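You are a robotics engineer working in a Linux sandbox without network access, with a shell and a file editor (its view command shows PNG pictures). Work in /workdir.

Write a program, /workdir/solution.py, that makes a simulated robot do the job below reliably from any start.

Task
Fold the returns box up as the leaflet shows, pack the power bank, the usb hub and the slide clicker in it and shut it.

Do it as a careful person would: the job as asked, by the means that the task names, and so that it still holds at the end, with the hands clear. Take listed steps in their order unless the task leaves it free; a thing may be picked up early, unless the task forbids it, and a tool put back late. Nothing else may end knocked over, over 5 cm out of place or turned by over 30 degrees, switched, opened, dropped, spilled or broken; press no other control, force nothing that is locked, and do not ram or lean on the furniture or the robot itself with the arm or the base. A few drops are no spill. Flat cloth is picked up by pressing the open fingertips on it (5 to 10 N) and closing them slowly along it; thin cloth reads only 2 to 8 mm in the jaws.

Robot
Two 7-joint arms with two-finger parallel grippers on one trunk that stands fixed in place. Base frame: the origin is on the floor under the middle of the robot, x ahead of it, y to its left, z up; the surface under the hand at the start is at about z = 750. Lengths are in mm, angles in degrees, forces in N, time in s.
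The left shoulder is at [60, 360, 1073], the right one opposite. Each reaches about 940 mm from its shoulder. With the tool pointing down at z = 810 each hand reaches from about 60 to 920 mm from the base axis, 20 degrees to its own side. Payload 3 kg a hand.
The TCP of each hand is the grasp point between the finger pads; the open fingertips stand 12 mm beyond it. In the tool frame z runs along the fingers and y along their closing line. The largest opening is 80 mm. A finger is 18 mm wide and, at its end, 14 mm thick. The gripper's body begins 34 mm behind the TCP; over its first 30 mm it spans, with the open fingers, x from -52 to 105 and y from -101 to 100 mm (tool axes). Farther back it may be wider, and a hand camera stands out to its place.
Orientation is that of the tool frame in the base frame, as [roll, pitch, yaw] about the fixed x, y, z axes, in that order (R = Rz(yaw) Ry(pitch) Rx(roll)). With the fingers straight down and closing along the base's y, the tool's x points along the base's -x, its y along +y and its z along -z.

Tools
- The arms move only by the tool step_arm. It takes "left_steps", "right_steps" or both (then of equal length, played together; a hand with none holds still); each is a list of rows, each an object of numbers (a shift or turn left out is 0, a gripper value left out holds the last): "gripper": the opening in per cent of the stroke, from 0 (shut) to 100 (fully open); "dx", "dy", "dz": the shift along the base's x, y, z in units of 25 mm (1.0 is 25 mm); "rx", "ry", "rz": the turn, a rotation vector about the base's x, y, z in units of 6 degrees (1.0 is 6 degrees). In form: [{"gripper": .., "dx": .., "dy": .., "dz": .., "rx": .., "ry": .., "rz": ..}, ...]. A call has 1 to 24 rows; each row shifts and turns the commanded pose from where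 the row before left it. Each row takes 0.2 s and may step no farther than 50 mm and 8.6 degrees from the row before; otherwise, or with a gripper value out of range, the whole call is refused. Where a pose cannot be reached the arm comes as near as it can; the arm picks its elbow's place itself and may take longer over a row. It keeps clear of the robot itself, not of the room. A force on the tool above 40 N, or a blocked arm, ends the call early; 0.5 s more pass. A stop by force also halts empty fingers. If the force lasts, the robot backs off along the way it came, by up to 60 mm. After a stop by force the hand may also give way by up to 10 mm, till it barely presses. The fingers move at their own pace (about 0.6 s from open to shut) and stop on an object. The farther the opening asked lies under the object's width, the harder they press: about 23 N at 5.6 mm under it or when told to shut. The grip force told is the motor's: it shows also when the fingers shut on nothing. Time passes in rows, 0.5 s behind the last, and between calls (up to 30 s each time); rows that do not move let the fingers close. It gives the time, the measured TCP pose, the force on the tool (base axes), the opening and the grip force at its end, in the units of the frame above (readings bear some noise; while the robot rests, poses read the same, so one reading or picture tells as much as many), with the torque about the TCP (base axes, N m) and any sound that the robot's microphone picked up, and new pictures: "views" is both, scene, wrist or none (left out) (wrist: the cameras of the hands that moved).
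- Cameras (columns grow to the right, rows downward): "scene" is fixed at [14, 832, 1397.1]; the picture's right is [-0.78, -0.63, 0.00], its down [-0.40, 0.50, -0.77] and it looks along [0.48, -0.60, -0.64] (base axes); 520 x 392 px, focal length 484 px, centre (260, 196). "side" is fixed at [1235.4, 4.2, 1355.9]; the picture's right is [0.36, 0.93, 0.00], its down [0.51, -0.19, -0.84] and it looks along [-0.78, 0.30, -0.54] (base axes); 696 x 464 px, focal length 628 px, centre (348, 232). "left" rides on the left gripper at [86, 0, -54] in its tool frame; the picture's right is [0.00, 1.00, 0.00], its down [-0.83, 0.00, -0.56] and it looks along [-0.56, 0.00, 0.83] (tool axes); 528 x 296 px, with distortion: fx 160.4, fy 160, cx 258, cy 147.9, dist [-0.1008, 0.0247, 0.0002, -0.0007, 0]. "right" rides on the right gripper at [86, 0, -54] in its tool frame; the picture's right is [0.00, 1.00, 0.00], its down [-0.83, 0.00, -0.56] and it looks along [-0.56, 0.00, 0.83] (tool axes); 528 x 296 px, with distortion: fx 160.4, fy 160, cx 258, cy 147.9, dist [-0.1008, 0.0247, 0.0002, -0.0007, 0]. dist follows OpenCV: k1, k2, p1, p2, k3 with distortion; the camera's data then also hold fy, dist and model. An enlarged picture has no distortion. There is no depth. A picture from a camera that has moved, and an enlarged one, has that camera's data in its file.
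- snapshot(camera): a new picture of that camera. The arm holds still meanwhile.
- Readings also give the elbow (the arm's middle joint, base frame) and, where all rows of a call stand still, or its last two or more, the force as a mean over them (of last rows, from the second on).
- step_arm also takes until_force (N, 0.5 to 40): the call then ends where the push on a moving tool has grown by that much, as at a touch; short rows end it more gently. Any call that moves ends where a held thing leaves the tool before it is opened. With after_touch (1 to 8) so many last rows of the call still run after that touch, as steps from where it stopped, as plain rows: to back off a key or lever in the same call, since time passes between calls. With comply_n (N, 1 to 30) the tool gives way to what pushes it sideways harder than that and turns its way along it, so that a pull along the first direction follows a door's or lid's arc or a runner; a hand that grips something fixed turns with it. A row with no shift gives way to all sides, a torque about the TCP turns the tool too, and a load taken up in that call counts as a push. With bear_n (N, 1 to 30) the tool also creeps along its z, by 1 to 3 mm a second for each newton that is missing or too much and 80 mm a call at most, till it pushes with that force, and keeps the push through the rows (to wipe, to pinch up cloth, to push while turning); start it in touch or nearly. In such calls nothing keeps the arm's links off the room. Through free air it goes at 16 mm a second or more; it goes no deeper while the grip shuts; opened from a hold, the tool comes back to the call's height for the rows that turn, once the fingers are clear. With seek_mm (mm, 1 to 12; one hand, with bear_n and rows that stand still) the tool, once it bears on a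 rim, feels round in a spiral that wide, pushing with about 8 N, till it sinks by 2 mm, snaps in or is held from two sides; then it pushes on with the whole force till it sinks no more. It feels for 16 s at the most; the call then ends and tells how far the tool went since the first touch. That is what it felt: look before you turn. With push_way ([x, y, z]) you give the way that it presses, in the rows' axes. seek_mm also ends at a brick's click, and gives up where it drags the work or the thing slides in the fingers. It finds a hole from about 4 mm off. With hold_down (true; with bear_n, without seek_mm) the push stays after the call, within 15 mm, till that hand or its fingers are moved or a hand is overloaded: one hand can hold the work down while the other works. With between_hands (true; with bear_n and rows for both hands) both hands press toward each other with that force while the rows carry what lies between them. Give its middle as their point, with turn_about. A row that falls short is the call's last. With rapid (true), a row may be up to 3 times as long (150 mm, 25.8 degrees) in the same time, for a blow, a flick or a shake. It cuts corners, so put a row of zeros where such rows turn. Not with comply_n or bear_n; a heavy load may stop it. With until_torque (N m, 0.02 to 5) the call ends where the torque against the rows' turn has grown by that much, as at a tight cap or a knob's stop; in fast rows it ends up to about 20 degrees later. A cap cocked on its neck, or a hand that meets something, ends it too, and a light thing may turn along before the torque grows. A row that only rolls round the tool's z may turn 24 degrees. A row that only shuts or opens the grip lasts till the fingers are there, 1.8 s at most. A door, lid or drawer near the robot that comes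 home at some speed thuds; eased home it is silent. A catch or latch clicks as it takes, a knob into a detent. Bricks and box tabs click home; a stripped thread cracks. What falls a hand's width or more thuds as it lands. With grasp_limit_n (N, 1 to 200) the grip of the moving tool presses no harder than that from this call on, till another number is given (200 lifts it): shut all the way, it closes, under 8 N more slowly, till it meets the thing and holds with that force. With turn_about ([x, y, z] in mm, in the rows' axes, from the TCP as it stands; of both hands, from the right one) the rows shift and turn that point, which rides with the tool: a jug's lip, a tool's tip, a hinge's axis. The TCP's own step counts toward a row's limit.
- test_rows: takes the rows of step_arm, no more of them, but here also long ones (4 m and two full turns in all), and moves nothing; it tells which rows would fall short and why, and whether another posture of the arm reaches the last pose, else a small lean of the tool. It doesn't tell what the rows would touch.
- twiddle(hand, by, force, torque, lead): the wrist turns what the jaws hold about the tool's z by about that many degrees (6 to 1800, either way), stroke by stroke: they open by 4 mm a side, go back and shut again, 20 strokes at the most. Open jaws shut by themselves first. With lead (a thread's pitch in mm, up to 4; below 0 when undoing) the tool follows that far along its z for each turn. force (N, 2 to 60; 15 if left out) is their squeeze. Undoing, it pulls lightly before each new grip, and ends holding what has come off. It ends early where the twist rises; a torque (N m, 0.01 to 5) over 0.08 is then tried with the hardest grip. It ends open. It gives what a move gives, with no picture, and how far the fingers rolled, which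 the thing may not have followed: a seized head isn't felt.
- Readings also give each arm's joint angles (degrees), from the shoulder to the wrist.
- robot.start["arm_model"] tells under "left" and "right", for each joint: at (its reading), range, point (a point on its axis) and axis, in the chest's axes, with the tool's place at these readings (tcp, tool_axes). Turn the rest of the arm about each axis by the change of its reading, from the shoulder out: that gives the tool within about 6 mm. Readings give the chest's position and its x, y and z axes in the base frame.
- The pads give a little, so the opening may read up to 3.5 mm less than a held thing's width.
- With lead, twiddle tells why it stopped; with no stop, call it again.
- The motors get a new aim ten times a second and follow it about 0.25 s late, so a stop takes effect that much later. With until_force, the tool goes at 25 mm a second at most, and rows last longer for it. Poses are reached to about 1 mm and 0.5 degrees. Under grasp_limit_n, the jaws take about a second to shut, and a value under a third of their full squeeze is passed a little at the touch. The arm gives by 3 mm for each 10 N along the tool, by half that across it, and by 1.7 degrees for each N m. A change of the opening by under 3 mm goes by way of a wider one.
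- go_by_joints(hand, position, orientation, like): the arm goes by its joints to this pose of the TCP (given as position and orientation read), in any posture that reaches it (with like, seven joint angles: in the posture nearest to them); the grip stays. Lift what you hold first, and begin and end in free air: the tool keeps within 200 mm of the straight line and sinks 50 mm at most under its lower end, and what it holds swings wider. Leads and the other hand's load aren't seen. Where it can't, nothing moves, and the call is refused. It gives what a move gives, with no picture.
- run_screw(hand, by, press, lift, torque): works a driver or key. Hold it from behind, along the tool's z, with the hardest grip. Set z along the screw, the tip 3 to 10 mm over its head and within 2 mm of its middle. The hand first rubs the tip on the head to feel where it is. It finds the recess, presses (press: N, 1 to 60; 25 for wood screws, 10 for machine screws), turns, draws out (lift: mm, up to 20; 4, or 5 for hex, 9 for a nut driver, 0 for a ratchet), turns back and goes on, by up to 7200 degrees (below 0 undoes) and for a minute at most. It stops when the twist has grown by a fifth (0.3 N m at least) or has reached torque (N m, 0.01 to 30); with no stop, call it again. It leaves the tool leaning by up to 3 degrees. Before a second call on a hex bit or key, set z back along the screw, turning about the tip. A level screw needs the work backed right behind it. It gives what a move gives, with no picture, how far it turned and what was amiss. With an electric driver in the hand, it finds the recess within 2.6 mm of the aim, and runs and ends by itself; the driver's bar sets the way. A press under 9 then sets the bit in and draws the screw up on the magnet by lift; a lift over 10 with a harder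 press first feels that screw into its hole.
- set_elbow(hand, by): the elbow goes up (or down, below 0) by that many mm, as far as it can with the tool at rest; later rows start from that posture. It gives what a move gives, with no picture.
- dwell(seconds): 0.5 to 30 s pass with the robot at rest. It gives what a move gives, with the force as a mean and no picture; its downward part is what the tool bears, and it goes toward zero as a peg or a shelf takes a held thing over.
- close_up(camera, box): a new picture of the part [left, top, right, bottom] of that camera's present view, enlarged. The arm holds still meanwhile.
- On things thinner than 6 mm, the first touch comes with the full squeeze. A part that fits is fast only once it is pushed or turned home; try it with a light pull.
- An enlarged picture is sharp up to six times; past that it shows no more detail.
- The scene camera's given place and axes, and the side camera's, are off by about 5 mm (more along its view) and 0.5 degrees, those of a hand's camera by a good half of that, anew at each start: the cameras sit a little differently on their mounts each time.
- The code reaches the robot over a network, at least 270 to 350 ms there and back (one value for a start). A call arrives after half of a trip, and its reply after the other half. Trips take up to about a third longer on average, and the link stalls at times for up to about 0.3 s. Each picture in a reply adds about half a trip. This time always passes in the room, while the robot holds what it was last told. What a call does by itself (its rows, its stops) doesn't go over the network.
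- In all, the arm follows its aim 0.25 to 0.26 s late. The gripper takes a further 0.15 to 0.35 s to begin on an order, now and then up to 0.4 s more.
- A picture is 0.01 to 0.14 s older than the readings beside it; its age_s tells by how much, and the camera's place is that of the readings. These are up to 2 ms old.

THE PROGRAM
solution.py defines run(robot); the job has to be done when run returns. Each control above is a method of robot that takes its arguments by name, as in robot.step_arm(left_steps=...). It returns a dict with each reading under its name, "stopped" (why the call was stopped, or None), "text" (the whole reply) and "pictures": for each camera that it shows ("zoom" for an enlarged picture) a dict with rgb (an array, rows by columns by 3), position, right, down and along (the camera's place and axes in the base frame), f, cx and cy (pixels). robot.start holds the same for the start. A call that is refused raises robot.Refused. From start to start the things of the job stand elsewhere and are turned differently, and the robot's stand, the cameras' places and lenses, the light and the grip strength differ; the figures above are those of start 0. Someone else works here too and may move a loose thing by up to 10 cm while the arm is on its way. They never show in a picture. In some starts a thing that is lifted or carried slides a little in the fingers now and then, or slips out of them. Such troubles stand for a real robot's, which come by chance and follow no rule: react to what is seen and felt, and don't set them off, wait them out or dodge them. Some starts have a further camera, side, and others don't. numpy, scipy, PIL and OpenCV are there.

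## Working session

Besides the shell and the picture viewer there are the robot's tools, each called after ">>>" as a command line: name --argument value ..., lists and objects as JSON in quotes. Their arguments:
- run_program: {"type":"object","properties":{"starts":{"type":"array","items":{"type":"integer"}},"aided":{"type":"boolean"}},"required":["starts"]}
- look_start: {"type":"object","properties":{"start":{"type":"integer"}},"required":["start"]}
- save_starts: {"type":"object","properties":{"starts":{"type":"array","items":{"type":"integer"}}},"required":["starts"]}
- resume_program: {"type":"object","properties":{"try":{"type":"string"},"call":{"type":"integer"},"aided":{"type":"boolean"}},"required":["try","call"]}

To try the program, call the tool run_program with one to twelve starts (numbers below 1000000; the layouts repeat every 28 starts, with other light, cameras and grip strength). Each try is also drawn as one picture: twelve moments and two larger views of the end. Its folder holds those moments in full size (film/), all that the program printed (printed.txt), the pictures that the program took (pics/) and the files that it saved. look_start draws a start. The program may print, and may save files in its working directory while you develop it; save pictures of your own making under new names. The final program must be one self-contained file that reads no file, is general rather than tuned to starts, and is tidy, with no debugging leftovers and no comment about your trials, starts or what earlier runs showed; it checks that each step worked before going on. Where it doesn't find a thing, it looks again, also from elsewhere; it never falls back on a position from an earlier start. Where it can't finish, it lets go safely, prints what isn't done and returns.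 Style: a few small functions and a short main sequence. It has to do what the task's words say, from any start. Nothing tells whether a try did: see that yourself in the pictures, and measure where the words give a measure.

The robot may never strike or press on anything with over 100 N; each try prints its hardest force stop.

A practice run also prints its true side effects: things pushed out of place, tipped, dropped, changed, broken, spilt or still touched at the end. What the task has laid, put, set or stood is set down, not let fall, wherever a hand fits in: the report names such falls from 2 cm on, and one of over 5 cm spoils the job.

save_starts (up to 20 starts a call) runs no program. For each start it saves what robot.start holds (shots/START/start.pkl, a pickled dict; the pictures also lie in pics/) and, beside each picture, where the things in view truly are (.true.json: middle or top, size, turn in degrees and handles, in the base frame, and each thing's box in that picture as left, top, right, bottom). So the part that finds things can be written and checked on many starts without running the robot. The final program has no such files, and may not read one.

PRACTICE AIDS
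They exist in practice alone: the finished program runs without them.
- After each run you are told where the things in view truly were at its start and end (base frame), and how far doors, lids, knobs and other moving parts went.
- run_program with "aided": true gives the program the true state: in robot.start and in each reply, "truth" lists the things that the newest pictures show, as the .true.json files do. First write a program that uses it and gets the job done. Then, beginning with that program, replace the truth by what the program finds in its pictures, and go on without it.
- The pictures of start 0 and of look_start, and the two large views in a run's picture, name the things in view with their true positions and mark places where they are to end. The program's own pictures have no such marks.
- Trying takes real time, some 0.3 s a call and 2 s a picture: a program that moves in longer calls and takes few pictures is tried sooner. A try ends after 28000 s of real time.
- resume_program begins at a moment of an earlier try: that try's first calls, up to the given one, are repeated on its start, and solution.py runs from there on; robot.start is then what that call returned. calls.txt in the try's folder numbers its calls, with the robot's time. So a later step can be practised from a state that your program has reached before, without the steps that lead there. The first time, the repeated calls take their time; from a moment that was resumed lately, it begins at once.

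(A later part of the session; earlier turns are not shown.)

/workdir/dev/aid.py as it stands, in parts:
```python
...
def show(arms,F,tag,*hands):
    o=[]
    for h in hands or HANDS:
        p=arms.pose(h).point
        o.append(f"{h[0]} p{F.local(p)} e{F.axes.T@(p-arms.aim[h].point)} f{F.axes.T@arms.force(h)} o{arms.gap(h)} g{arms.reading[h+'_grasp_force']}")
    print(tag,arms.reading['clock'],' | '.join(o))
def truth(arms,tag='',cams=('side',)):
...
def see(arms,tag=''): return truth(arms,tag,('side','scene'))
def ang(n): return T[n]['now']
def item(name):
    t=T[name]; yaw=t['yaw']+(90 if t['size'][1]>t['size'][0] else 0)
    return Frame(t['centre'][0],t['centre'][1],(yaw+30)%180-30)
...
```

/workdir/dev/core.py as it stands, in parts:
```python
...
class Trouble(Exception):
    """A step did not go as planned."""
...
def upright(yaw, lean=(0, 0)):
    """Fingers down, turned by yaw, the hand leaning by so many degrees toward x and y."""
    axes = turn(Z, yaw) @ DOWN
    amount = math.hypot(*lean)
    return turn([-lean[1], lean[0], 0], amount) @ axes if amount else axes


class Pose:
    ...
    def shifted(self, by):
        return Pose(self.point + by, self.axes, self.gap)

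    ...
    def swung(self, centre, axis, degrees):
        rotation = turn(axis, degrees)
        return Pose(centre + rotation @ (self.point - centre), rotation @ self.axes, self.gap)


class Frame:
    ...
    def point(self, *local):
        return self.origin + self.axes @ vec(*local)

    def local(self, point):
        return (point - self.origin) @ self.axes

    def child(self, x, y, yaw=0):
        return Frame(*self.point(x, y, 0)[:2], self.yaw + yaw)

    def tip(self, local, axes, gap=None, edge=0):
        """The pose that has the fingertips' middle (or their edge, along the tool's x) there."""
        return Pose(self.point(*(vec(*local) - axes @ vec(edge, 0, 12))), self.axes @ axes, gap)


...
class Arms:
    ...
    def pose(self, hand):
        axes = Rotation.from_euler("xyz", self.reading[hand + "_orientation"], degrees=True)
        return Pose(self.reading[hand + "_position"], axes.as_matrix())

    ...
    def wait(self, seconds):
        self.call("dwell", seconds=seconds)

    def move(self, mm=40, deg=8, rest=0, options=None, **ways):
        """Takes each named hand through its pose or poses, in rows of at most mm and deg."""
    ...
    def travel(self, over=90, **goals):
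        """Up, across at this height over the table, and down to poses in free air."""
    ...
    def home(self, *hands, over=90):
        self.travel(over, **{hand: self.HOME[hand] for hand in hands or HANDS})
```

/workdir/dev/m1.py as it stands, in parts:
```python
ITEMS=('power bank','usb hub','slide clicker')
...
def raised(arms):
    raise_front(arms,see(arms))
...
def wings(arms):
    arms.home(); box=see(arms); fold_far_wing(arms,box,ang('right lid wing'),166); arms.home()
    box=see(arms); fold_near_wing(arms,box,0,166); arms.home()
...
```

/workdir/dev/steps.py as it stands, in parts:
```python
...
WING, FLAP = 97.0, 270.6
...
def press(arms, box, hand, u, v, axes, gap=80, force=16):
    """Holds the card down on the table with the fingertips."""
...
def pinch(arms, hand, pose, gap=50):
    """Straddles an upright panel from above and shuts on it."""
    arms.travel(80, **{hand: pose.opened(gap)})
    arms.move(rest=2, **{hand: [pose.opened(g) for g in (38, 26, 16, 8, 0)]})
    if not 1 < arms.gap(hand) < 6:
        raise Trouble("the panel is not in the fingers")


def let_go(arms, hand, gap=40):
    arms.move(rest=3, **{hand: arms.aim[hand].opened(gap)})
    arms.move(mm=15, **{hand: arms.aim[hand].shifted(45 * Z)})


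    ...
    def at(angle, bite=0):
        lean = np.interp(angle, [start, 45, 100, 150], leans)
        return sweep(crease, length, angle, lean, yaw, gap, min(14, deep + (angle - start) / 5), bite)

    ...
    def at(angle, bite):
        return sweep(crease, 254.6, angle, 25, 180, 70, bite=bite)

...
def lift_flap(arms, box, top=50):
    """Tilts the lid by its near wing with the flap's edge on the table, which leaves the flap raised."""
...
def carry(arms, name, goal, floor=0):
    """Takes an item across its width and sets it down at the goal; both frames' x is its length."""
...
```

```bash
cd /workdir && cat dev/steps.py && cat dev/aid.py && cat dev/m1.py && cat mk.sh pr.sh
```

```text
# ---------------------------------------------------------------- folding

SIDE, WALL, EAR = 101.6, 76.5, 73.2
WING, FLAP = 97.0, 270.6


def spot(box, u, v, height, axes, gap):
    """The pose whose lowest fingertip edge is at that height over a place of the box."""
    corners = np.array([[x, y, 12] for x in (-9, 9) for y in (-14 - gap / 2, 14 + gap / 2)]) @ axes.T
    lowest = corners[corners[:, 2] < corners[:, 2].min() + 0.5].mean(0)
    return Pose(box.point(*(vec(u, v, height) - lowest)), box.axes @ axes, gap)


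def press(arms, box, hand, u, v, axes, gap=80, force=16):
    """Holds the card down on the table with the fingertips."""
    arms.travel(**{hand: spot(box, u, v, 10, axes, gap)})
    free = arms.force(hand)[2]
    arms.move(mm=1.5, rest=2, **{hand: spot(box, u, v, -2, axes, gap)})
    for _ in range(3):
        missing = force - (arms.force(hand)[2] - free)
        if missing < 2:
            break
        arms.move(mm=1.5, rest=2, **{hand: arms.aim[hand].shifted(-Z * missing / 2.8)})


def pinch(arms, hand, pose, gap=50):
    """Straddles an upright panel from above and shuts on it."""
    arms.travel(80, **{hand: pose.opened(gap)})
    arms.move(rest=2, **{hand: [pose.opened(g) for g in (38, 26, 16, 8, 0)]})
    if not 1 < arms.gap(hand) < 6:
        raise Trouble("the panel is not in the fingers")


def let_go(arms, hand, gap=40):
    arms.move(rest=3, **{hand: arms.aim[hand].opened(gap)})
    arms.move(mm=15, **{hand: arms.aim[hand].shifted(45 * Z)})


def sweep(crease, length, angle, lean, yaw, gap, deep=14, bite=0):
    """The pose whose fingers' sides hold a panel at that angle; the crease's x points outward."""
    cos, sin = cos_sin(angle)
    along, under, finger = vec(cos, sin), vec(sin, -cos), vec(*cos_sin(lean)[::-1])
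    x, z = (length - bite) * along + 1.5 * under - deep * (finger if angle < 90 - lean else along)
    axes = upright(yaw, (lean, 0))
    return crease.tip((x, 0, z + 1.5), axes, gap, edge=-9 * np.sign(axes[0, 0]))


def fold(arms, hand, crease, length, start, top, yaw, gap, leans, deep, back):
    """Takes a panel by its raised or overhanging edge and creases it well past upright."""
    def at(angle, bite=0):
        lean = np.interp(angle, [start, 45, 100, 150], leans)
        return sweep(crease, length, angle, lean, yaw, gap, min(14, deep + (angle - start) / 5), bite)

    arms.travel(62, **{hand: at(start, -10)})
    arms.move(mm=2, rest=1, **{hand: at(start, 2)})
    rise = [at(a, max(0, 1 - (a - start) / 15)) for a in np.arange(start + 3, 90, 4)]
    angle = top + 4
    arms.move(rest=1, **{hand: rise + [at(a) for a in np.linspace(92, angle, 14)]})
    per_degree = (at(top).point[2] - at(top + 1).point[2])
    for _ in range(3):
        short = (arms.pose(hand).point[2] - at(top).point[2]) / per_degree
        if short < 1.5:
            break
        angle += min(6, 1.2 * short)
        arms.move(mm=2, rest=1, **{hand: at(angle)})
    arms.wait(25)
    show(arms, crease, f'top {angle:.0f}', hand)
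    arms.move(**{hand: [at(a) for a in np.linspace(top, back, 12)]})


def slide_box(arms, box, goal):
    """Slides the flat blank over the table under both hands' fingertips."""
    grips = {"left": (40, 200, upright(-90)), "right": (-72, -160, upright(90))}

    def poses(share, height):
        place = Frame(*(box.origin + share * (goal.origin - box.origin))[:2],
                      box.yaw + share * (goal.yaw - box.yaw))
        return {hand: place.tip((u, v, height), axes, 0) for hand, (u, v, axes) in grips.items()}

    arms.travel(50, **poses(0, 10))
    arms.move(mm=1.5, rest=2, **poses(0, -1))
    way = [poses(share, -1) for share in np.linspace(0, 1, 5)[1:]]
    arms.move(mm=1.8, **{hand: [step[hand] for step in way] for hand in HANDS})
    arms.move(mm=5, **poses(1, 20))


def lift_far_panels(arms, box):
    """Pins the far side and far wing and tilts the rest of the blank, which leaves both raised."""
    press(arms, box, "left", 124, 150, upright(-180, (8, 0)), force=20)
    crease = box.child(SIDE, 10, 180)

    def at(angle, bite):
        return sweep(crease, 254.6, angle, 25, 180, 70, bite=bite)

    arms.travel(right=at(0, -10))
    arms.move(mm=2, rest=1, right=at(0, 1))
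    arms.move(right=[at(a, 2) for a in [1, 2, 3, 4.5, *range(6, 45, 2)]])
    arms.wait(8)
    arms.move(right=[at(a, 2) for a in np.linspace(44, 21, 7)])
    arms.move(right=[at(a, 0) for a in np.linspace(19, 0, 8)] + [at(0, -10)],
              left=[arms.aim["left"].shifted(z * Z) for z in range(5, 50, 5)])


def fold_near_side(arms, box, start):
    press(arms, box, "left", 60, 45, upright(-90, (0, 25)), gap=40, force=18)
    fold(arms, "right", box.child(-SIDE, -10, 180), 51.4, start, 151, 180, 70, (25, 25, 25, 10), 14, 76)


def fold_far_side(arms, box, start):
    press(arms, box, "right", -55, -20, upright(0, (0, -15)), gap=40, force=20)
    fold(arms, "left", box.child(SIDE, 10), 51.4, start, 151, 0, 70, (10, 10, 10, 10), 8, 76)


def fold_ear(arms, box, hand, side, end, start):
    """Pinches an ear of an upright side and swings it in."""
    def at(angle):
        cos, sin = cos_sin(angle)
        place = (side * (SIDE - 50 * sin), end * (EAR + 50 * cos), 29)
        return box.tip(place, upright(-90 * end + side * end * angle), 0)

    pinch(arms, hand, at(start))
    arms.move(**{hand: [at(a) for a in np.linspace(start, 151, 25)[1:]]})
    arms.wait(20)
    arms.move(**{hand: [at(a) for a in np.linspace(151, 90, 9)[1:]]})
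    let_go(arms, hand, 30)


def raise_front(arms, box):
    """Tips the tray back by its far side to get behind the front strip's edge, and raises that."""
    wall = box.tip((SIDE, 42, 25), upright(-90, (0, 20)), 0)
    crease = box.child(25, -WALL, -90)

    def tipped(angle):
        return wall.swung(box.point(0, WALL, 1.5), -box.axes[:, 0], angle)

    def at(angle, bite=0):
        return sweep(crease, 107.5, angle, 15, 180, 80, bite=bite)

    pinch(arms, "left", wall)
    arms.move(left=[tipped(a) for a in np.linspace(0, 9, 5)])
    arms.travel(right=at(14, -12))
    arms.move(mm=2, rest=1, right=at(14, 2.5))
    arms.move(left=[tipped(a) for a in np.linspace(9, 0, 7)], right=[at(a, 2.5) for a in np.linspace(14, 21, 7)])
    arms.move(rest=3, right=[at(a, max(0, 2.5 - (a - 21) / 15)) for a in np.linspace(24, 82, 17)])
    arms.move(right=[at(a) for a in np.linspace(80, 38, 7)] + [at(38, -20)])
    let_go(arms, "left", 50)


def roll_front(arms, box, start):
    """Pushes the front wall up, rolls the inner wall over the ears and pinches its tabs home."""
    def behind(angle, clear=0):
        cos, sin = cos_sin(angle)
        return box.tip((0, -WALL - 107.5 * cos - 1.5 * sin - 48 - clear, 107.5 * sin - 13.5), upright(0), 60)

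    def way(angle):
        cos, sin = cos_sin(angle)
        return vec(-cos, sin)

    def jaws(pad, lean, gap=None):
        """The inner fingertip's edge at pad; without a gap, the outer finger on the front wall."""
        across = way(180 + lean)
        gap = (pad - vec(-WALL - 1.5, 52.6)) @ across if gap is None else gap
        return box.tip((0, *(pad - across * gap / 2)), upright(0, (0, lean)), gap)

    def edge(angle, reach):
        return vec(-WALL, 52.6) + 6.8 * way(min(188, angle / 2 + 75)) + reach * way(angle) + 0.5 * way(angle - 90)

    def over(angle, gap=None, reach=41, lean=20):
        pad = edge(angle, np.interp(angle, [130, 180], [36, reach])) - vec(12 * np.clip((190 - angle) / 40, 0, 1), 0)
        return jaws(pad, np.clip(angle - 195, 0, lean), gap)

    press(arms, box, "left", 0, 150, upright(-90, (0, 15)))
    arms.travel(120, right=behind(start, 8))
    arms.move(right=[behind(a) for a in np.linspace(start, 86, 9)] + [over(a, 64) for a in range(90, 196, 7)], rest=1)
    for lean, reach in ((20, 41), (28, 43), (12, 43)):
        try:
            arms.move(right=[over(a, g, reach, lean) for a, g in ((202, 64), (209, 60), (216, 56), (223, 51), (231, None), (240, None))], rest=3)
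            show(arms, box, '240', 'right'); truth(arms)
            pad = edge(240, reach)
            travel = (pad[0] + 69.5) / cos_sin(lean)[0]
            shut = [jaws(pad - way(180 + lean) * d, lean) for d in np.linspace(0, travel, 6)[1:]]
            arms.move(right=shut + [shut[-1].opened(0)], rest=5)
            show(arms, box, 'pinch', 'right'); truth(arms)
            arms.move(right=shut[-1].opened(arms.gap("right") - 1.5), rest=5)
            show(arms, box, 'ease', 'right'); truth(arms)
            arms.move(right=shut[-2::-1], rest=3)
            show(arms, box, 'open', 'right'); truth(arms)
            if ang('inner wall') + ang('wall top') > 170:
                return let_go(arms, "right", 36)
        except Trouble as e:
            print(e); truth(arms)
        arms.move(right=[over(a, g, reach, lean) for a, g in ((235, 50), (223, 56), (209, 62), (195, 64), (180, 64))] + [over(180, 64, 43).shifted(4 * Z)])
    raise Trouble('not locked')


def fold_far_wing(arms, box, start, top):
    press(arms, box, "right", -38, 200, upright(0, (-20, 0)), force=18)
    fold(arms, "left", box.child(WING, 214), 44, start, top, 180, 30, (10, 10, 15, 20), 8, 80)


def fold_near_wing(arms, box, start, top):
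    press(arms, box, "left", 58, 247, upright(-90, (0, 25)), gap=40, force=18)
    fold(arms, "right", box.child(-WING, 203, 180), 44, start, top, 180, 20, (25, 25, 25, 15), 14, 80)


def lift_flap(arms, box, top=50):
    """Tilts the lid by its near wing with the flap's edge on the table, which leaves the flap raised."""
    wing = box.tip((-WING, 236, 19), upright(90, (0, -18)), 0)
    pinch(arms, "right", wing, 60)

    def at(angle):
        return wing.swung(box.point(0, FLAP, 1.5), -box.axes[:, 0], angle).shifted(box.axes[:, 1] * angle / 5)

    arms.move(right=[at(a) for a in np.linspace(0, top, 18)])
    arms.wait(8)
    show(arms, box, 'flap', 'right'); truth(arms); print(arms.reading['right_wrist_torque'])
    arms.move(right=[at(a) for a in np.linspace(top, 0, 15)])
    let_go(arms, "right", 50)


def fold_flap(arms, box, start, top):
    press(arms, box, "right", 0, 160, upright(90, (0, -8)), force=18)
    fold(arms, "left", box.child(0, FLAP, 90), 42.4, start, top, 180, 70, (10, 20, 20, 20), 8, 80)


def raise_lid(arms, box):
    """Lifts the lid by its flap, which leaves it standing clear of the table."""
    flap = box.tip((0, FLAP - 2, 22), upright(-180), 0)

    def at(angle):
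        return flap.swung(box.point(0, WALL, 1.5), box.axes[:, 0], angle)

    pinch(arms, "left", flap, 60)
    arms.move(rest=10, left=[at(a) for a in np.linspace(0, 42, 15)])
    show(arms, box, 'lid', 'left'); truth(arms)
    arms.move(left=[at(a) for a in np.linspace(42, 17, 7)])
    let_go(arms, "left", 60)


def shut_lid(arms, box, start):
    """Swings back wall and lid up from behind, then the lid over and down."""
    crease = box.child(0, WALL, 90)

    def at(angle, bite=0):
        lean = np.interp(angle, [20, 90, 170], [25, 20, 5])
        if angle < 90:
            return sweep(crease, 195.6, angle, lean, 180, 80, bite=bite)
        return sweep(crease, 144.5, angle, lean, 180, 80, deep=np.interp(angle, [90, 140], [14, 24])).shifted(51.1 * Z)

    arms.travel(140, left=at(start, -20))
    arms.move(mm=3, left=at(start, 1))
    arms.move(left=[at(a) for a in np.linspace(start, 90, 22)], rest=1)
    show(arms, box, '90', 'left'); truth(arms)
    for a0, a1 in ((90, 130), (130, 150), (150, 165), (165, 175), (175, 181)):
        arms.move(left=[at(a) for a in np.arange(a0 + 2.5, a1 + .1, 2.5)], rest=2)
        show(arms, box, str(a1), 'left'); truth(arms)
    arms.wait(20)
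    for z in (5, 10, 20, 60):
        arms.move(mm=5, rest=3, left=at(180).shifted(z * Z)); truth(arms, f'up {z}')


# ---------------------------------------------------------------- items

def carry(arms, name, goal, floor=0):
    """Takes an item across its width and sets it down at the goal; both frames' x is its length."""
    for _ in range(4):
        thing = item(name)
        arms.travel(right=thing.tip((0, 0, 32), upright(0), 76))
        arms.call('snapshot', camera='right')
        if np.linalg.norm(item(name).origin - thing.origin) < 4: break
    arms.move(mm=5, right=thing.tip((0, 0, 7), upright(0)), options=dict(until_force=10))
    arms.move(rest=4, right=arms.aim["right"].opened(0))
    width = arms.gap("right")
    arms.travel(right=goal.tip((0, 0, floor + 30), upright(0)))
    arms.move(mm=4, rest=1, right=goal.tip((0, 0, floor + 6.5), upright(0)), options=dict(until_force=12))
    if floor: show(arms, goal, 'set', 'right')
    let_go(arms, "right", width + 6)

import pickle, glob, os
np.set_printoptions(precision=1, suppress=True, linewidth=200)
EDGE=[307,377,320,277,420,317,427,480,440,267,330,367,370,420,370,313,403,427,327,310,383,420,327,427,320,433,413,437]
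T={}; L={}; N=[0]; CAMS={}
_call=Arms.call
def _counted(self,control,**a):
    r=_call(self,control,**a); N[0]+=1; note(r)
    for l in r['text'].split('\n'):
        if 'sound' in l.lower() or 'click' in l.lower().replace('clicker','') or 'thud' in l: print('   HEARD',l[:140])
    return r
Arms.call=_counted
def note(r):
    for t in r.get('truth') or []: T[t['name'].replace('returns box ','')]=t
def show(arms,F,tag,*hands):
    o=[]
    for h in hands or HANDS:
        p=arms.pose(h).point
        o.append(f"{h[0]} p{F.local(p)} e{F.axes.T@(p-arms.aim[h].point)} f{F.axes.T@arms.force(h)} o{arms.gap(h)} g{arms.reading[h+'_grasp_force']}")
    print(tag,arms.reading['clock'],' | '.join(o))
def truth(arms,tag='',cams=('side',)):
    seen={}
    for c in cams:
        r=arms.call('snapshot',camera=c if c in CAMS else 'scene')
        for t in r.get('truth') or []: seen[t['name'].replace('returns box ','')]=t
    b=T['returns box']
    print('  ',tag,' '.join(f"{k.replace('left ','N').replace('right ','F').replace('front ','f').replace('back ','b').replace('lid ','')}={t['now']:.0f}" for k,t in sorted(seen.items()) if 'now' in t and abs(t['now']-L.get(k,0))>0.9),[round(v) for v in b['centre']],b['yaw'],b['tilt'])
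    L.update({k:t['now'] for k,t in seen.items() if 'now' in t and abs(t['now']-L.get(k,0))>0.9})
    return Frame(b['centre'][0],b['centre'][1],b['yaw'])
def see(arms,tag=''): return truth(arms,tag,('side','scene'))
def ang(n): return T[n]['now']
def item(name):
    t=T[name]; yaw=t['yaw']+(90 if t['size'][1]>t['size'][0] else 0)
    return Frame(t['centre'][0],t['centre'][1],(yaw+30)%180-30)
def ck(arms,name):
    arms.wait(0.5)
    pickle.dump(dict(aim={h:(p.point,p.axes,p.gap) for h,p in arms.aim.items()},n=N[0],T=T,cams=CAMS,name=name,edge=G['edge']),open(f"/workdir/ck/n_{arms.reading['clock']}_{arms.reading['left_position'][0]}.pkl",'wb'))
    print('CK',name,N[0],[[round(arms.reading[h+'_joint angles'][k]) for k in(2,4)] for h in HANDS])
G={}
def begin(robot):
    arms=Arms(robot); note(robot.start)
    if robot.start['clock']==0:
        CAMS.update({c:None for c in robot.start['pictures']})
        c=T['returns box']['centre']
        import json
        def d(s):
            for f in glob.glob(f'/workdir/shots/{s}/pics/*.true.json'):
                for t in json.load(open(f))['things']:
                    if t['name']=='returns box': return abs(t['centre'][0]-c[0])+abs(t['centre'][1]-c[1])
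            return 1e9
        G['edge']=EDGE[min(range(28),key=d)]
        return arms,None
    def d(f):
        c,x=map(float,os.path.basename(f)[2:-4].split('_')); return round(abs(c-arms.reading['clock'])+abs(x-arms.reading['left_position'][0]),1),-os.path.getmtime(f)
    f=min(glob.glob('/workdir/ck/n_*.pkl'),key=d); S=pickle.load(open(f,'rb')); print('resume',S['name'],d(f)[0])
    T.update(S['T']); CAMS.update(S['cams']); N[0]=S['n']; G['edge']=S['edge']
    return arms,S['name']
def stages(robot,steps):
    arms,done=begin(robot)
    names=[s.__name__ for s in steps]
    for s in steps[names.index(done)+1 if done else 0:]:
        try:
            s(arms)
        except Trouble as e:
            print('TROUBLE in',s.__name__,e); show(arms,see(arms),'at'); print([arms.reading[h+k] for h in HANDS for k in('_joint angles','_elbow')]); return
        ck(arms,s.__name__)
ITEMS=('power bank','usb hub','slide clicker')
def parked(arms):
    arms.home('left'); see(arms)
    for k,n in enumerate(sorted(ITEMS,key=lambda n:T[n]['centre'][0])):
        carry(arms,n,Frame(max(G['edge']+60,380)+90*k,-330,90))
def slid(arms):
    for k in range(5):
        box=see(arms); goal=Frame(G['edge']+117,np.interp(G['edge'],[300,480],[20,55]),0)
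        if abs(box.origin[0]-goal.origin[0])<6 and abs(box.origin[1]-goal.origin[1])<20 and abs(box.yaw)<2: break
        try: slide_box(arms,box,goal)
        except Trouble as e:
            print('slide',e); arms.move(mm=5,**{h:arms.aim[h].shifted(20*Z) for h in HANDS})
def paged(arms):
    lift_far_panels(arms,see(arms))
def sides(arms):
    fold_near_side(arms,see(arms),0); box=see(arms); arms.home('left')
    fold_far_side(arms,box,ang('right side')); arms.home()
def ears(arms):
    box=see(arms); press(arms,box,'left',0,215,upright(-90))
    for s in(1,-1): fold_ear(arms,box,'right',s,-1,-26)
    arms.home(); box=see(arms); press(arms,box,'right',0,-160,upright(90))
    for s in(1,-1): fold_ear(arms,box,'left',s,1,-26)
    arms.home()
def raised(arms):
    raise_front(arms,see(arms))
def rolled(arms):
    box=see(arms); roll_front(arms,box,ang('front wall'))
def wings(arms):
    arms.home(); box=see(arms); fold_far_wing(arms,box,ang('right lid wing'),166); arms.home()
    box=see(arms); fold_near_wing(arms,box,0,166); arms.home()
def flap(arms):
    lift_flap(arms,see(arms)); arms.home()
    box=see(arms); fold_flap(arms,box,ang('lid flap'),172); arms.home()
def packed(arms):
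    for n,u in zip(ITEMS,(-53,4,57)):
        box=see(arms); carry(arms,n,box.child(u,2,90),3)
    arms.home('right')
def lifted(arms):
    raise_lid(arms,see(arms))
def shut(arms):
    box=see(arms); shut_lid(arms,box,ang('back wall')+.75*ang('lid')); arms.home(over=150); arms.wait(10); see(arms)
def run(robot):
    stages(robot,[parked,slid,paged,sides,ears,raised,rolled,wings,flap,packed,lifted,shut])
#!/bin/bash
cat "$@" > /workdir/solution.py && python3 -m py_compile /workdir/solution.py
#!/bin/sh
# pr.sh RUNPREFIX [from-pattern] [width]
for d in runs/$1*; do echo $d; sed -e "s/'//g" -e 's/\.0,/,/g; s/  */ /g' $d/printed.txt | sed -n "/${2:-.}/,\$p" | cut -c1-${3:-170}; done
```

```bash
cd /workdir && ./pr.sh 047_start11 "CK raised" 220; tail -30 runs/047_start11/calls.txt | cut -c1-220; ls runs/047_start11/ runs/047_start11/pics | tail -20
```

```text
runs/047_start11
CK raised 173 [[57, -45], [-8, 44]]
 fwall=36 inner wall=1 Fbear=89 Fside=90 wall top=1 [492, 33, 752] 0.0 0
240 552.7 r p[ -0.5 -61.2 38.2] e[-0.5 2.2 3.7] f[0.2 1.3 4.1] o40.0 g0.1
 fwall=90 inner wall=47 Nside=90 wall top=98 [493, 33, 751] 0.0 0
pinch 556.9 r p[ -0.9 -72.3 40.8] e[-0.9 1.5 2.6] f[-0.3 0. 4.1] o14.9 g26.0
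 inner wall=110 wall top=70 [493, 33, 751] 0.0 0
ease 560.4 r p[ -0.6 -71.9 41.7] e[-0.6 1.9 3.5] f[ 0.4 -0.2 -0.1] o14.8 g5.7
 inner wall=106 wall top=74 [493, 33, 752] 0.0 1
open 563.2 r p[ 0. -65.1 36.6] e[0. 0.4 1.4] f[ 1.2 -0.1 -0.6] o35.8 g0.0
 fwall=90 inner wall=102 Nfear=90 wall top=78 [493, 33, 752] 0.0 0
CK rolled 193 [[46, -56], [-30, 0]]
 [492, 33, 752] 0.0 0
top 172 630.4 l p[-16.4 0.3 18.8] e[0.5 0.3 3.4] f[ 1.2 1.4 12. ] o30.3 g0.0
 Fwing=104 [492, 34, 752] 0.0 0
top 170 691.6 r p[-18.5 -0.1 19.9] e[-1. -0.1 2.5] f[-0.1 -0.5 0.4] o19.7 g0.1
CK wings 227 [[121, -43], [-46, -32]]
 [521, 35, 751] 2.0 0
TROUBLE in flap the panel is not in the fingers
 [521, 35, 751] 2.0 0
at 712.4 l p[-85.7 448.4 250. ] e[-0.3 0.1 0. ] f[-0.4 0.1 -0.2] o40.4 g0.0 | r p[-96.3 232.2 30.5] e[ 0.7 -0.1 0.1] f[-0.2 0.3 -0.3] o0.1 g21.4
[[-138.2, 45, 120.7, 151.7, -42.7, 63.3, -45.2], [-39.2, 542.2, 1323.2], [69, 49.1, -9.7, 94, 37.9, 26.3, -61.1], [178.1, -93.4, 1219.8]]
205 594.9 s step_arm
206 600.6 s step_arm
207 603.3 s step_arm
208 604.5 s step_arm
209 630.4 s dwell
210 633.6 s step_arm
211 638.7 s step_arm
212 639.7 s step_arm
213 640.1 s snapshot
214 640.6 s snapshot
215 644.1 s step_arm
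216 645.1 s step_arm
217 648.0 s step_arm
218 653.3 s step_arm
219 654.4 s step_arm
220 656.6 s step_arm
221 662.3 s step_arm
222 665.8 s step_arm
223 691.6 s dwell
224 694.9 s step_arm
225 699.9 s step_arm
226 701.0 s step_arm
227 702.3 s dwell
228 702.6 s snapshot
229 703.2 s snapshot
230 708.7 s step_arm
231 709.7 s step_arm
232 712.4 s step_arm
233 712.8 s snapshot
234 713.3 s snapshot
225_side.json
225_side.png
227_side.json
227_side.png
233_side.json
233_side.png
234_scene.json
234_scene.png
252_side.json
252_side.png
253_scene.json
253_scene.png
268_side.json
268_side.png
269_scene.json
269_scene.png
273_side.json
273_side.png
274_scene.json
274_scene.png
```

```bash
cd /workdir && python3 - <<'E'
import re
s=open('dev/steps.py').read()
s=s.replace('''        arms.move(mm=1.5, rest=2, **{hand: arms.aim[hand].shifted(-Z * missing / 2.8)})
''','''        arms.move(mm=1.5, rest=2, **{hand: arms.aim[hand].shifted(-Z * missing / 2.8)})
    if DBG: show(arms, box, 'press', hand)
''')
s=s.replace('''    rise = [at(a''','''    if DBG: show(arms, crease, 'bite', hand)
    rise = [at(a''')
s=s.replace('''def fold_far_wing(''','''def seat_front(arms, box):
    arms.travel(right=box.tip((0, -72, 62), upright(90), 70))
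    arms.move(mm=1.5, rest=2, right=box.tip((0, -72, 44), upright(90)), options=dict(until_force=18))
    show(arms, box, 'seat', 'right'); truth(arms)
    arms.move(mm=10, right=arms.aim["right"].shifted(30 * Z))


def fold_far_wing(''')
s=s.replace('press(arms, box, "left", 58, 247, upright(-90, (0, 25)), gap=40, force=18)','press(arms, box, "left", 56, 262, upright(-90, (0, 22)), gap=24, force=20)')
open('dev/steps.py','w').write(s)
s=open('dev/m1.py').read()
s=s.replace('''def wings(arms):
    arms.home(); box=see(arms); fold_far_wing(arms,box,ang('right lid wing'),166); arms.home()
''','''def seated(arms):
    box=see(arms); print(ang('wall top'),ang('inner wall'))
    if ang('inner wall') + ang('wall top') < 170: raise Trouble('not rolled')
    seat_front(arms,box); see(arms)
def fwing(arms):
    arms.home(); box=see(arms); fold_far_wing(arms,box,ang('right lid wing'),166); arms.home()
def nwing(arms):
''')
s=s.replace('rolled,wings,flap','rolled,seated,fwing,nwing,flap')
s='DBG=1\n'+s
open('dev/m1.py','w').write(s)
E
./mk.sh dev/core.py dev/steps.py dev/aid.py dev/m1.py; sed -n 190,196p runs/047_start11/calls.txt
```

```text
190 563.6 s snapshot
191 565.4 s step_arm
192 566.9 s step_arm
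193 568.3 s dwell
194 572.1 s step_arm
195 573.2 s step_arm
196 573.6 s snapshot
```

>>> resume_program --try "047_start11" --call 193 --aided true

```text
start 11: the program ran to its end; ended at 729 s after 54 calls; force stops 0; side effects: returns box left dust is still touched; picture: runs/048_start11/film.png
truly, at the start (base frame, mm): returns box middle [575.0, 242.0, 751.0], turned 15.0 degrees; power bank middle [444.0, -135.0, 760.0], turned 85.0 degrees; returns box inside top [575.0, 244.0, 753.0], turned 15.0 degrees; usb hub middle [739.0, -1.0, 759.0], turned -53.0 degrees; slide clicker middle [638.0, -137.0, 760.0], turned 76.0 degrees; returns box left side middle [453.0, 209.0, 751.0], turned to 0.0 degrees (shut 90.0, open 0.0); returns box left back ear middle [426.0, 307.0, 751.0], turned to 0.0 degrees (shut 90.0, open 0.0); returns box back wall middle [548.0, 341.0, 751.0], turned to -0.0 degrees (shut 90.0, open 0.0); returns box left front ear middle [480.0, 110.0, 751.0], turned to -0.0 degrees (shut 90.0, open 0.0); returns box front wall middle [602.0, 144.0, 751.0], turned to -0.0 degrees (shut 90.0, open 0.0); returns box left lid wing middle [409.0, 407.0, 751.0], turned to 0.0 degrees (shut 90.0, open 0.0); returns box wall top middle [610.0, 116.0, 751.0], turned to -0.0 degrees (shut 90.0, open 0.0); returns box lid middle [522.0, 434.0, 751.0], turned to 0.0 degrees (shut 90.0, open 0.0); returns box inner wall middle [617.0, 88.0, 751.0], turned to -0.0 degrees (shut 90.0, open 0.0); returns box right side middle [698.0, 276.0, 751.0], turned to 0.0 degrees (shut 90.0, open 0.0); returns box right back ear middle [671.0, 374.0, 751.0], turned to 0.0 degrees (shut 90.0, open 0.0)
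truly, at the end (base frame, mm): returns box middle [495.0, 87.0, 898.0], turned 0.0 degrees; power bank middle [427.0, -330.0, 760.0], turned -180.0 degrees; returns box inside top [495.0, 89.0, 898.0], turned 0.0 degrees; usb hub middle [608.0, -330.0, 759.0], turned -91.0 degrees; slide clicker middle [518.0, -332.0, 760.0], turned -180.0 degrees; returns box left lid wing middle [400.0, 272.0, 809.0], turned to 90.0 degrees (shut 90.0, open 0.0); returns box lid middle [497.0, 258.0, 795.0], turned to -4.3 degrees (shut 90.0, open 0.0); returns box lid flap middle [498.0, 338.0, 754.0], turned to 30.3 degrees (shut 90.0, open 0.0); returns box left back ear middle [423.0, 164.0, 885.0], turned to 90.3 degrees (shut 90.0, open 0.0); returns box back wall middle [496.0, 177.0, 849.0], turned to -2.0 degrees (shut 90.0, open 0.0); returns box right lid wing middle [589.0, 271.0, 810.0], turned to 103.5 degrees (shut 90.0, open 0.0); returns box right back ear middle [569.0, 164.0, 886.0], turned to 89.4 degrees (shut 90.0, open 0.0); returns box left side middle [394.0, 99.0, 920.0], turned to 90.2 degrees (shut 90.0, open 0.0); returns box right side middle [597.0, 99.0, 921.0], turned to 89.4 degrees (shut 90.0, open 0.0); returns box left front ear middle [423.0, 34.0, 954.0], turned to 89.6 degrees (shut 90.0, open 0.0); returns box inner wall middle [495.0, 38.0, 954.0], turned to 92.9 degrees (shut 90.0, open 0.0)
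truly, parts that move: returns box left side turns from 90 (shut) to 0 (open) degrees: 0 at the start, 0 to 154.4 on the way, 90.2 at the end; returns box left back ear turns from 90 (shut) to 0 (open) degrees: 0 at the start, -57.9 to 151.9 on the way, 90.3 at the end; returns box back wall turns from 90 (shut) to 0 (open) degrees: -0 at the start, -2 to 7.1 on the way, -2 at the end; returns box left front ear turns from 90 (shut) to 0 (open) degrees: -0 at the start, -56.3 to 151.1 on the way, 89.6 at the end; returns box front wall turns from 90 (shut) to 0 (open) degrees: -0 at the start, -1.9 to 90.5 on the way, 89.4 at the end; returns box left lid wing turns from 90 (shut) to 0 (open) degrees: 0 at the start, 0 to 165.4 on the way, 90 at the end; returns box wall top turns from 90 (shut) to 0 (open) degrees: -0 at the start, -0.3 to 98.1 on the way, 86.2 at the end; returns box lid turns from 90 (shut) to 0 (open) degrees: 0 at the start, -4.3 to 1.4 on the way, -4.3 at the end
resume rolled 5.6
    fwall=90 inner wall=101 Nbear=91 Nfear=90 Fbear=90 Ffear=90 Fwing=16 wall top=78 [493, 34, 751] 0.0 0
77.7 101.3
   HEARD heard: click, click
seat 572.4 r p[  1.4 -71.3  66.8] e[0. 0. 0.] f[-0.5  0.3  2.2] o70.0 g0.1
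    inner wall=93 Nside=90 Fside=90 wall top=86 [494, 34, 752] 0.0 0
     [494, 34, 752] 0.0 0
CK seated 203 [[46, -56], [-5, 4]]
     [494, 34, 752] 0.0 0
press 595.2 r p[-31.9 200.4  17.2] e[ 1.7  0.4 10. ] f[-2.4 -5.8 17.8] o80.0 g0.1
bite 603.6 l p[50.5  0.7 14.4] e[0.1 0.7 0.7] f[-0.2  0.4  0.4] o29.8 g0.1
top 176 639.3 l p[-16.1   0.4  18.8] e[1.1 0.4 5.4] f[-0.2 -0.7 12.8] o29.5 g0.2
CK fwing 223 [[120, -44], [-21, -13]]
    Fwing=104 [493, 36, 752] 0.0 0
press 659.8 l p[ 55.6 260.4  17.1] e[-0.4  2.2  5.7] f[-4.6 -0.6 19.7] o23.9 g0.0
bite 668.4 r p[49.6  1.  -8.4] e[ 0.3  1.  -2.8] f[ 1.1  0.3 -0.2] o20.0 g0.1
top 170 703.4 r p[-15.7  -1.   19.5] e[ 1.8 -1.   2.1] f[ 2.9 -0.3  7.3] o20.1 g0.1
CK nwing 239 [[121, -42], [-18, -11]]
    Nwing=99 [495, 36, 751] 0.0 0
TROUBLE in flap right hand out of reach, approached as far as the arm can: row 14 (row 14: the arm is stretched; short by 3.0 mm and 2.0 degrees)
    bwall=-2 Nwing=90 lid=-4 flap=30 [495, 87, 898] 0.0 28
at 727.8 l p[-75.7 392.6 249.9] e[0. 0. 0.] f[0.3 0.3 0.3] o23.7 g0.0 | r p[-94.7 215.8  50. ] e[0. 0. 0.] f[ 0.8 -0.3  2.9] o2.6 g29.3
[[-138.3, 44.9, 120.8, 151.8, -42.4, 63.1, -45.8], [-37.6, 539.8, 1326.5], [64.9, 76.7, 0.1, 31.8, -8.0, 87.5, -23.3], [195.8, -64.7, 1065.5]]
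```

```bash
cd /workdir && python3 - <<'E'
s=open('dev/steps.py').read()
a=s.index('def lift_flap'); b=s.index('def fold_flap')
s=s[:a]+'''def lift_flap(arms, box, top=50):
    """Tilts the lid by its far wing with the flap's edge on the table, which leaves the flap raised."""
    wing = box.tip((WING, 236, 19), upright(90, (0, -18)), 0)
    pinch(arms, "left", wing, 60)

    def at(angle):
        return wing.swung(box.point(0, FLAP, 1.5), -box.axes[:, 0], angle).shifted(box.axes[:, 1] * angle / 5)

    arms.move(left=[at(a) for a in np.linspace(0, top, 18)])
    arms.wait(8)
    show(arms, box, 'flap', 'left'); truth(arms); print(arms.reading['left_wrist_torque'])
    arms.move(left=[at(a) for a in np.linspace(top, 0, 15)])
    let_go(arms, "left", 50)


'''+s[b:]
s=s.replace('def carry(arms, name, goal, floor=0):','def carry(arms, name, goal, floor=0, nudge=0):')
s=s.replace('''    if floor: show(arms, goal, 'set', 'right')
''','''    if floor: show(arms, goal, 'set', 'right')
    if nudge:
        arms.move(mm=3, rest=1, right=[arms.aim["right"].shifted(1.5 * Z), arms.aim["right"].shifted(1.5 * Z + nudge * goal.axes[:, 1]), arms.aim["right"].shifted(nudge * goal.axes[:, 1])])
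        show(arms, goal, 'nudged', 'right')
''')
open('dev/steps.py','w').write(s)
s=open('dev/m1.py').read()
s=s.replace('''    for n,u in zip(ITEMS,(-53,4,57)):
        box=see(arms); carry(arms,n,box.child(u,2,90),3)
    arms.home('right')
''','''    for n,u,nudge in zip(ITEMS,(-47,11,52),(0,17,0)):
        box=see(arms); carry(arms,n,box.child(u,2,90),3,nudge)
    arms.home('right'); box=see(arms); print([(box.local(item(n).origin),item(n).yaw) for n in ITEMS])
''')
s=s.replace('''def flap(arms):
    lift_flap(arms,see(arms)); arms.home()
''','''def flap0(arms):
    lift_flap(arms,see(arms)); arms.home()
def flap(arms):
''').replace('nwing,flap,','nwing,flap0,flap,')
open('dev/m1.py','w').write(s)
E
./mk.sh dev/core.py dev/steps.py dev/aid.py dev/m1.py
```

```text
(no output)
```

>>> resume_program --try "047_start11" --call 193 --aided true

```text
start 11: the program ran to its end; ended at 785 s after 76 calls; force stops 1, the hardest at 43 N; side effects: returns box lid is still touched; returns box flap is still touched; picture: runs/049_start11/film.png
truly, at the start (base frame, mm): returns box middle [575.0, 242.0, 751.0], turned 15.0 degrees; power bank middle [444.0, -135.0, 760.0], turned 85.0 degrees; returns box inside top [575.0, 244.0, 753.0], turned 15.0 degrees; usb hub middle [739.0, -1.0, 759.0], turned -53.0 degrees; slide clicker middle [638.0, -137.0, 760.0], turned 76.0 degrees; returns box left side middle [453.0, 209.0, 751.0], turned to 0.0 degrees (shut 90.0, open 0.0); returns box left back ear middle [426.0, 307.0, 751.0], turned to 0.0 degrees (shut 90.0, open 0.0); returns box back wall middle [548.0, 341.0, 751.0], turned to -0.0 degrees (shut 90.0, open 0.0); returns box left front ear middle [480.0, 110.0, 751.0],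 turned to -0.0 degrees (shut 90.0, open 0.0); returns box front wall middle [602.0, 144.0, 751.0], turned to -0.0 degrees (shut 90.0, open 0.0); returns box left lid wing middle [409.0, 407.0, 751.0], turned to 0.0 degrees (shut 90.0, open 0.0); returns box wall top middle [610.0, 116.0, 751.0], turned to -0.0 degrees (shut 90.0, open 0.0); returns box lid middle [522.0, 434.0, 751.0], turned to 0.0 degrees (shut 90.0, open 0.0); returns box inner wall middle [617.0, 88.0, 751.0], turned to -0.0 degrees (shut 90.0, open 0.0); returns box right side middle [698.0, 276.0, 751.0], turned to 0.0 degrees (shut 90.0, open 0.0); returns box right back ear middle [671.0, 374.0, 751.0], turned to 0.0 degrees (shut 90.0, open 0.0)
truly, at the end (base frame, mm): returns box middle [497.0, 35.0, 752.0], turned 1.0 degrees; power bank middle [427.0, -330.0, 760.0], turned -180.0 degrees; returns box inside top [497.0, 37.0, 753.0], turned 1.0 degrees; usb hub middle [608.0, -330.0, 759.0], turned -91.0 degrees; slide clicker middle [518.0, -332.0, 760.0], turned -180.0 degrees; returns box lid flap middle [494.0, 285.0, 757.0], turned to 165.5 degrees (shut 90.0, open 0.0); returns box lid middle [495.0, 234.0, 751.0], turned to 0.0 degrees (shut 90.0, open 0.0); returns box back wall middle [496.0, 137.0, 751.0], turned to -0.0 degrees (shut 90.0, open 0.0); returns box left lid wing middle [401.0, 236.0, 771.0], turned to 99.2 degrees (shut 90.0, open 0.0); returns box right lid wing middle [592.0, 239.0, 771.0], turned to 90.4 degrees (shut 90.0, open 0.0); returns box right back ear middle [570.0, 110.0, 777.0], turned to 89.2 degrees (shut 90.0, open 0.0); returns box left back ear middle [424.0, 107.0, 777.0], turned to 90.1 degrees (shut 90.0, open 0.0); returns box right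 side middle [599.0, 36.0, 777.0], turned to 89.3 degrees (shut 90.0, open 0.0); returns box left side middle [396.0, 34.0, 777.0], turned to 90.2 degrees (shut 90.0, open 0.0); returns box inner wall middle [498.0, -35.0, 778.0], turned to 92.9 degrees (shut 90.0, open 0.0); returns box wall top middle [498.0, -38.0, 803.0], turned to 86.3 degrees (shut 90.0, open 0.0)
truly, parts that move: returns box left side turns from 90 (shut) to 0 (open) degrees: 0 at the start, 0 to 90.3 on the way, 90.2 at the end; returns box left back ear turns from 90 (shut) to 0 (open) degrees: 0 at the start, 0 to 90.7 on the way, 90.1 at the end; returns box back wall turns from 90 (shut) to 0 (open) degrees: -0 at the start, -1.9 to 0.1 on the way, -0 at the end; returns box left front ear turns from 90 (shut) to 0 (open) degrees: -0 at the start, -0 to 89.6 on the way, 89.6 at the end; returns box front wall turns from 90 (shut) to 0 (open) degrees: -0 at the start, -0 to 89.6 on the way, 89.4 at the end; returns box left lid wing turns from 90 (shut) to 0 (open) degrees: 0 at the start, 0 to 165.2 on the way, 99.2 at the end; returns box wall top turns from 90 (shut) to 0 (open) degrees: -0 at the start, -0 to 86.4 on the way, 86.3 at the end; returns box lid turns from 90 (shut) to 0 (open) degrees: 0 at the start, -4 to 0.2 on the way, 0 at the end
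resume rolled 5.6
    fwall=90 inner wall=101 Nbear=91 Nfear=90 Nside=90 Fbear=90 Fwing=16 wall top=78 [493, 34, 751] 0.0 0
77.7 101.3
   HEARD heard: click, click
seat 572.4 r p[  1.  -71.4  66.9] e[0. 0. 0.] f[0.4 0.3 1.1] o69.9 g0.1
    inner wall=93 Fside=90 wall top=86 [494, 34, 752] 0.0 0
     [494, 34, 752] 0.0 0
CK seated 203 [[46, -56], [-5, 4]]
     [494, 34, 752] 0.0 0
press 594.9 r p[-32.3 199.8  17.1] e[ 1.3 -0.2  9.4] f[-2.6 -5.7 18.5] o80.1 g0.1
bite 603.3 l p[50.   0.5 14.3] e[-0.4  0.5  0.6] f[ 0.  -0.1 -0.2] o29.5 g0.1
top 175 638.9 l p[-16.5   0.1  18.7] e[0.7 0.1 5. ] f[ 0.  -1.7 11.2] o29.6 g0.6
CK fwing 223 [[120, -44], [-20, -13]]
    Fwing=104 [493, 35, 752] 0.0 0
press 659.4 l p[ 55.6 259.5  17.2] e[-0.4  1.3  5.8] f[-4.3  0.6 19.1] o23.9 g0.3
bite 668.0 r p[49.6  1.1 -8.1] e[ 0.3  1.1 -2.5] f[-0.7  0.2  0. ] o20.0 g0.0
top 170 703.2 r p[-16.    0.1  19.4] e[1.5 0.1 2. ] f[2.7 1.8 7.2] o19.9 g0.1
CK nwing 239 [[120, -43], [-18, -11]]
    Nwing=99 [495, 35, 752] 1.0 0
flap 737.9 l p[ 98.  277.6  50.9] e[ 1.  -0.5  1.5] f[-0.4 -0.7  2.4] o2.8 g28.8
    bwall=-2 lid=-4 flap=47 Fwing=91 [495, 130, 949] 1.0 43
[0.19, 0.03, 0.01]
CK flap0 253 [[34, 20], [-17, -11]]
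    bwall=-0 lid=0 flap=25 [496, 34, 752] 1.0 0
press 765.6 r p[  1.5 166.9  16.1] e[ 1.5 -0.3  8.7] f[-2.9 -3.3 16.6] o79.8 g0.1
bite 771.8 l p[50.4 -0.2 20.2] e[ 3.7 -0.2  0.5] f[7.5 1.8 3.1] o70.0 g0.1
TROUBLE in flap stopped in row 2 (left hand): the force on the tool passed its limit at 43 N (the readings are from after the stop); the commanded pose is now the measured one
    flap=166 [497, 35, 752] 1.0 0
at 783.8 l p[ -0.6 256.9  19.6] e[0. 0. 0.] f[ 0.2 -0.   6.8] o69.7 g0.0 | r p[  2.  165.7  16.4] e[0. 0. 0.] f[ 0.2 -1.6  1.7] o79.9 g0.1
[[-43.8, 31.3, 41.6, 147.6, -6.0, 10.0, -89.5], [254.5, 468.5, 1310.2], [44.8, 50.9, 7.7, 90.7, -1.3, 32.8, -40.4], [259.9, -140.8, 1207.4]]
```

```bash
cd /workdir && python3 - <<'E'
s=open('dev/steps.py').read()
old=s[s.index("    angle = top + 4\n"):s.index("    arms.wait(25)")]
new='''    angle = min(top + 4, 158)
    arms.move(rest=1, **{hand: rise + [at(a) for a in np.linspace(92, angle, 14)]})
    per_degree = (at(top).point[2] - at(top + 1).point[2])
    if top > 160:
        arms.move(mm=1, options=dict(until_force=6), **{hand: at(angle).shifted(-12 * Z)})
    for _ in range(3 * (top < 160)):
        short = (arms.pose(hand).point[2] - at(top).point[2]) / per_degree
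        if short < 1.5:
            break
        angle += min(6, 1.2 * short)
        arms.move(mm=2, rest=1, **{hand: at(angle)})
'''
s=s.replace(old,new)
s=s.replace("np.linspace(top, back, 12)","np.linspace(min(top, 156), back, 12)")
s=s.replace("""    show(arms, crease, f'top {angle:.0f}', hand)
""","""    show(arms, crease, f'top {angle:.0f}', hand); truth(arms)
""")
open('dev/steps.py','w').write(s)
E
./mk.sh dev/core.py dev/steps.py dev/aid.py dev/m1.py; grep -n dwell runs/049_start11/calls.txt | tail -6
```

```text
219:219 638.9 s dwell
223:223 649.8 s dwell
235:235 703.2 s dwell
239:239 714.0 s dwell
246:246 737.9 s dwell
253:253 753.9 s dwell
```

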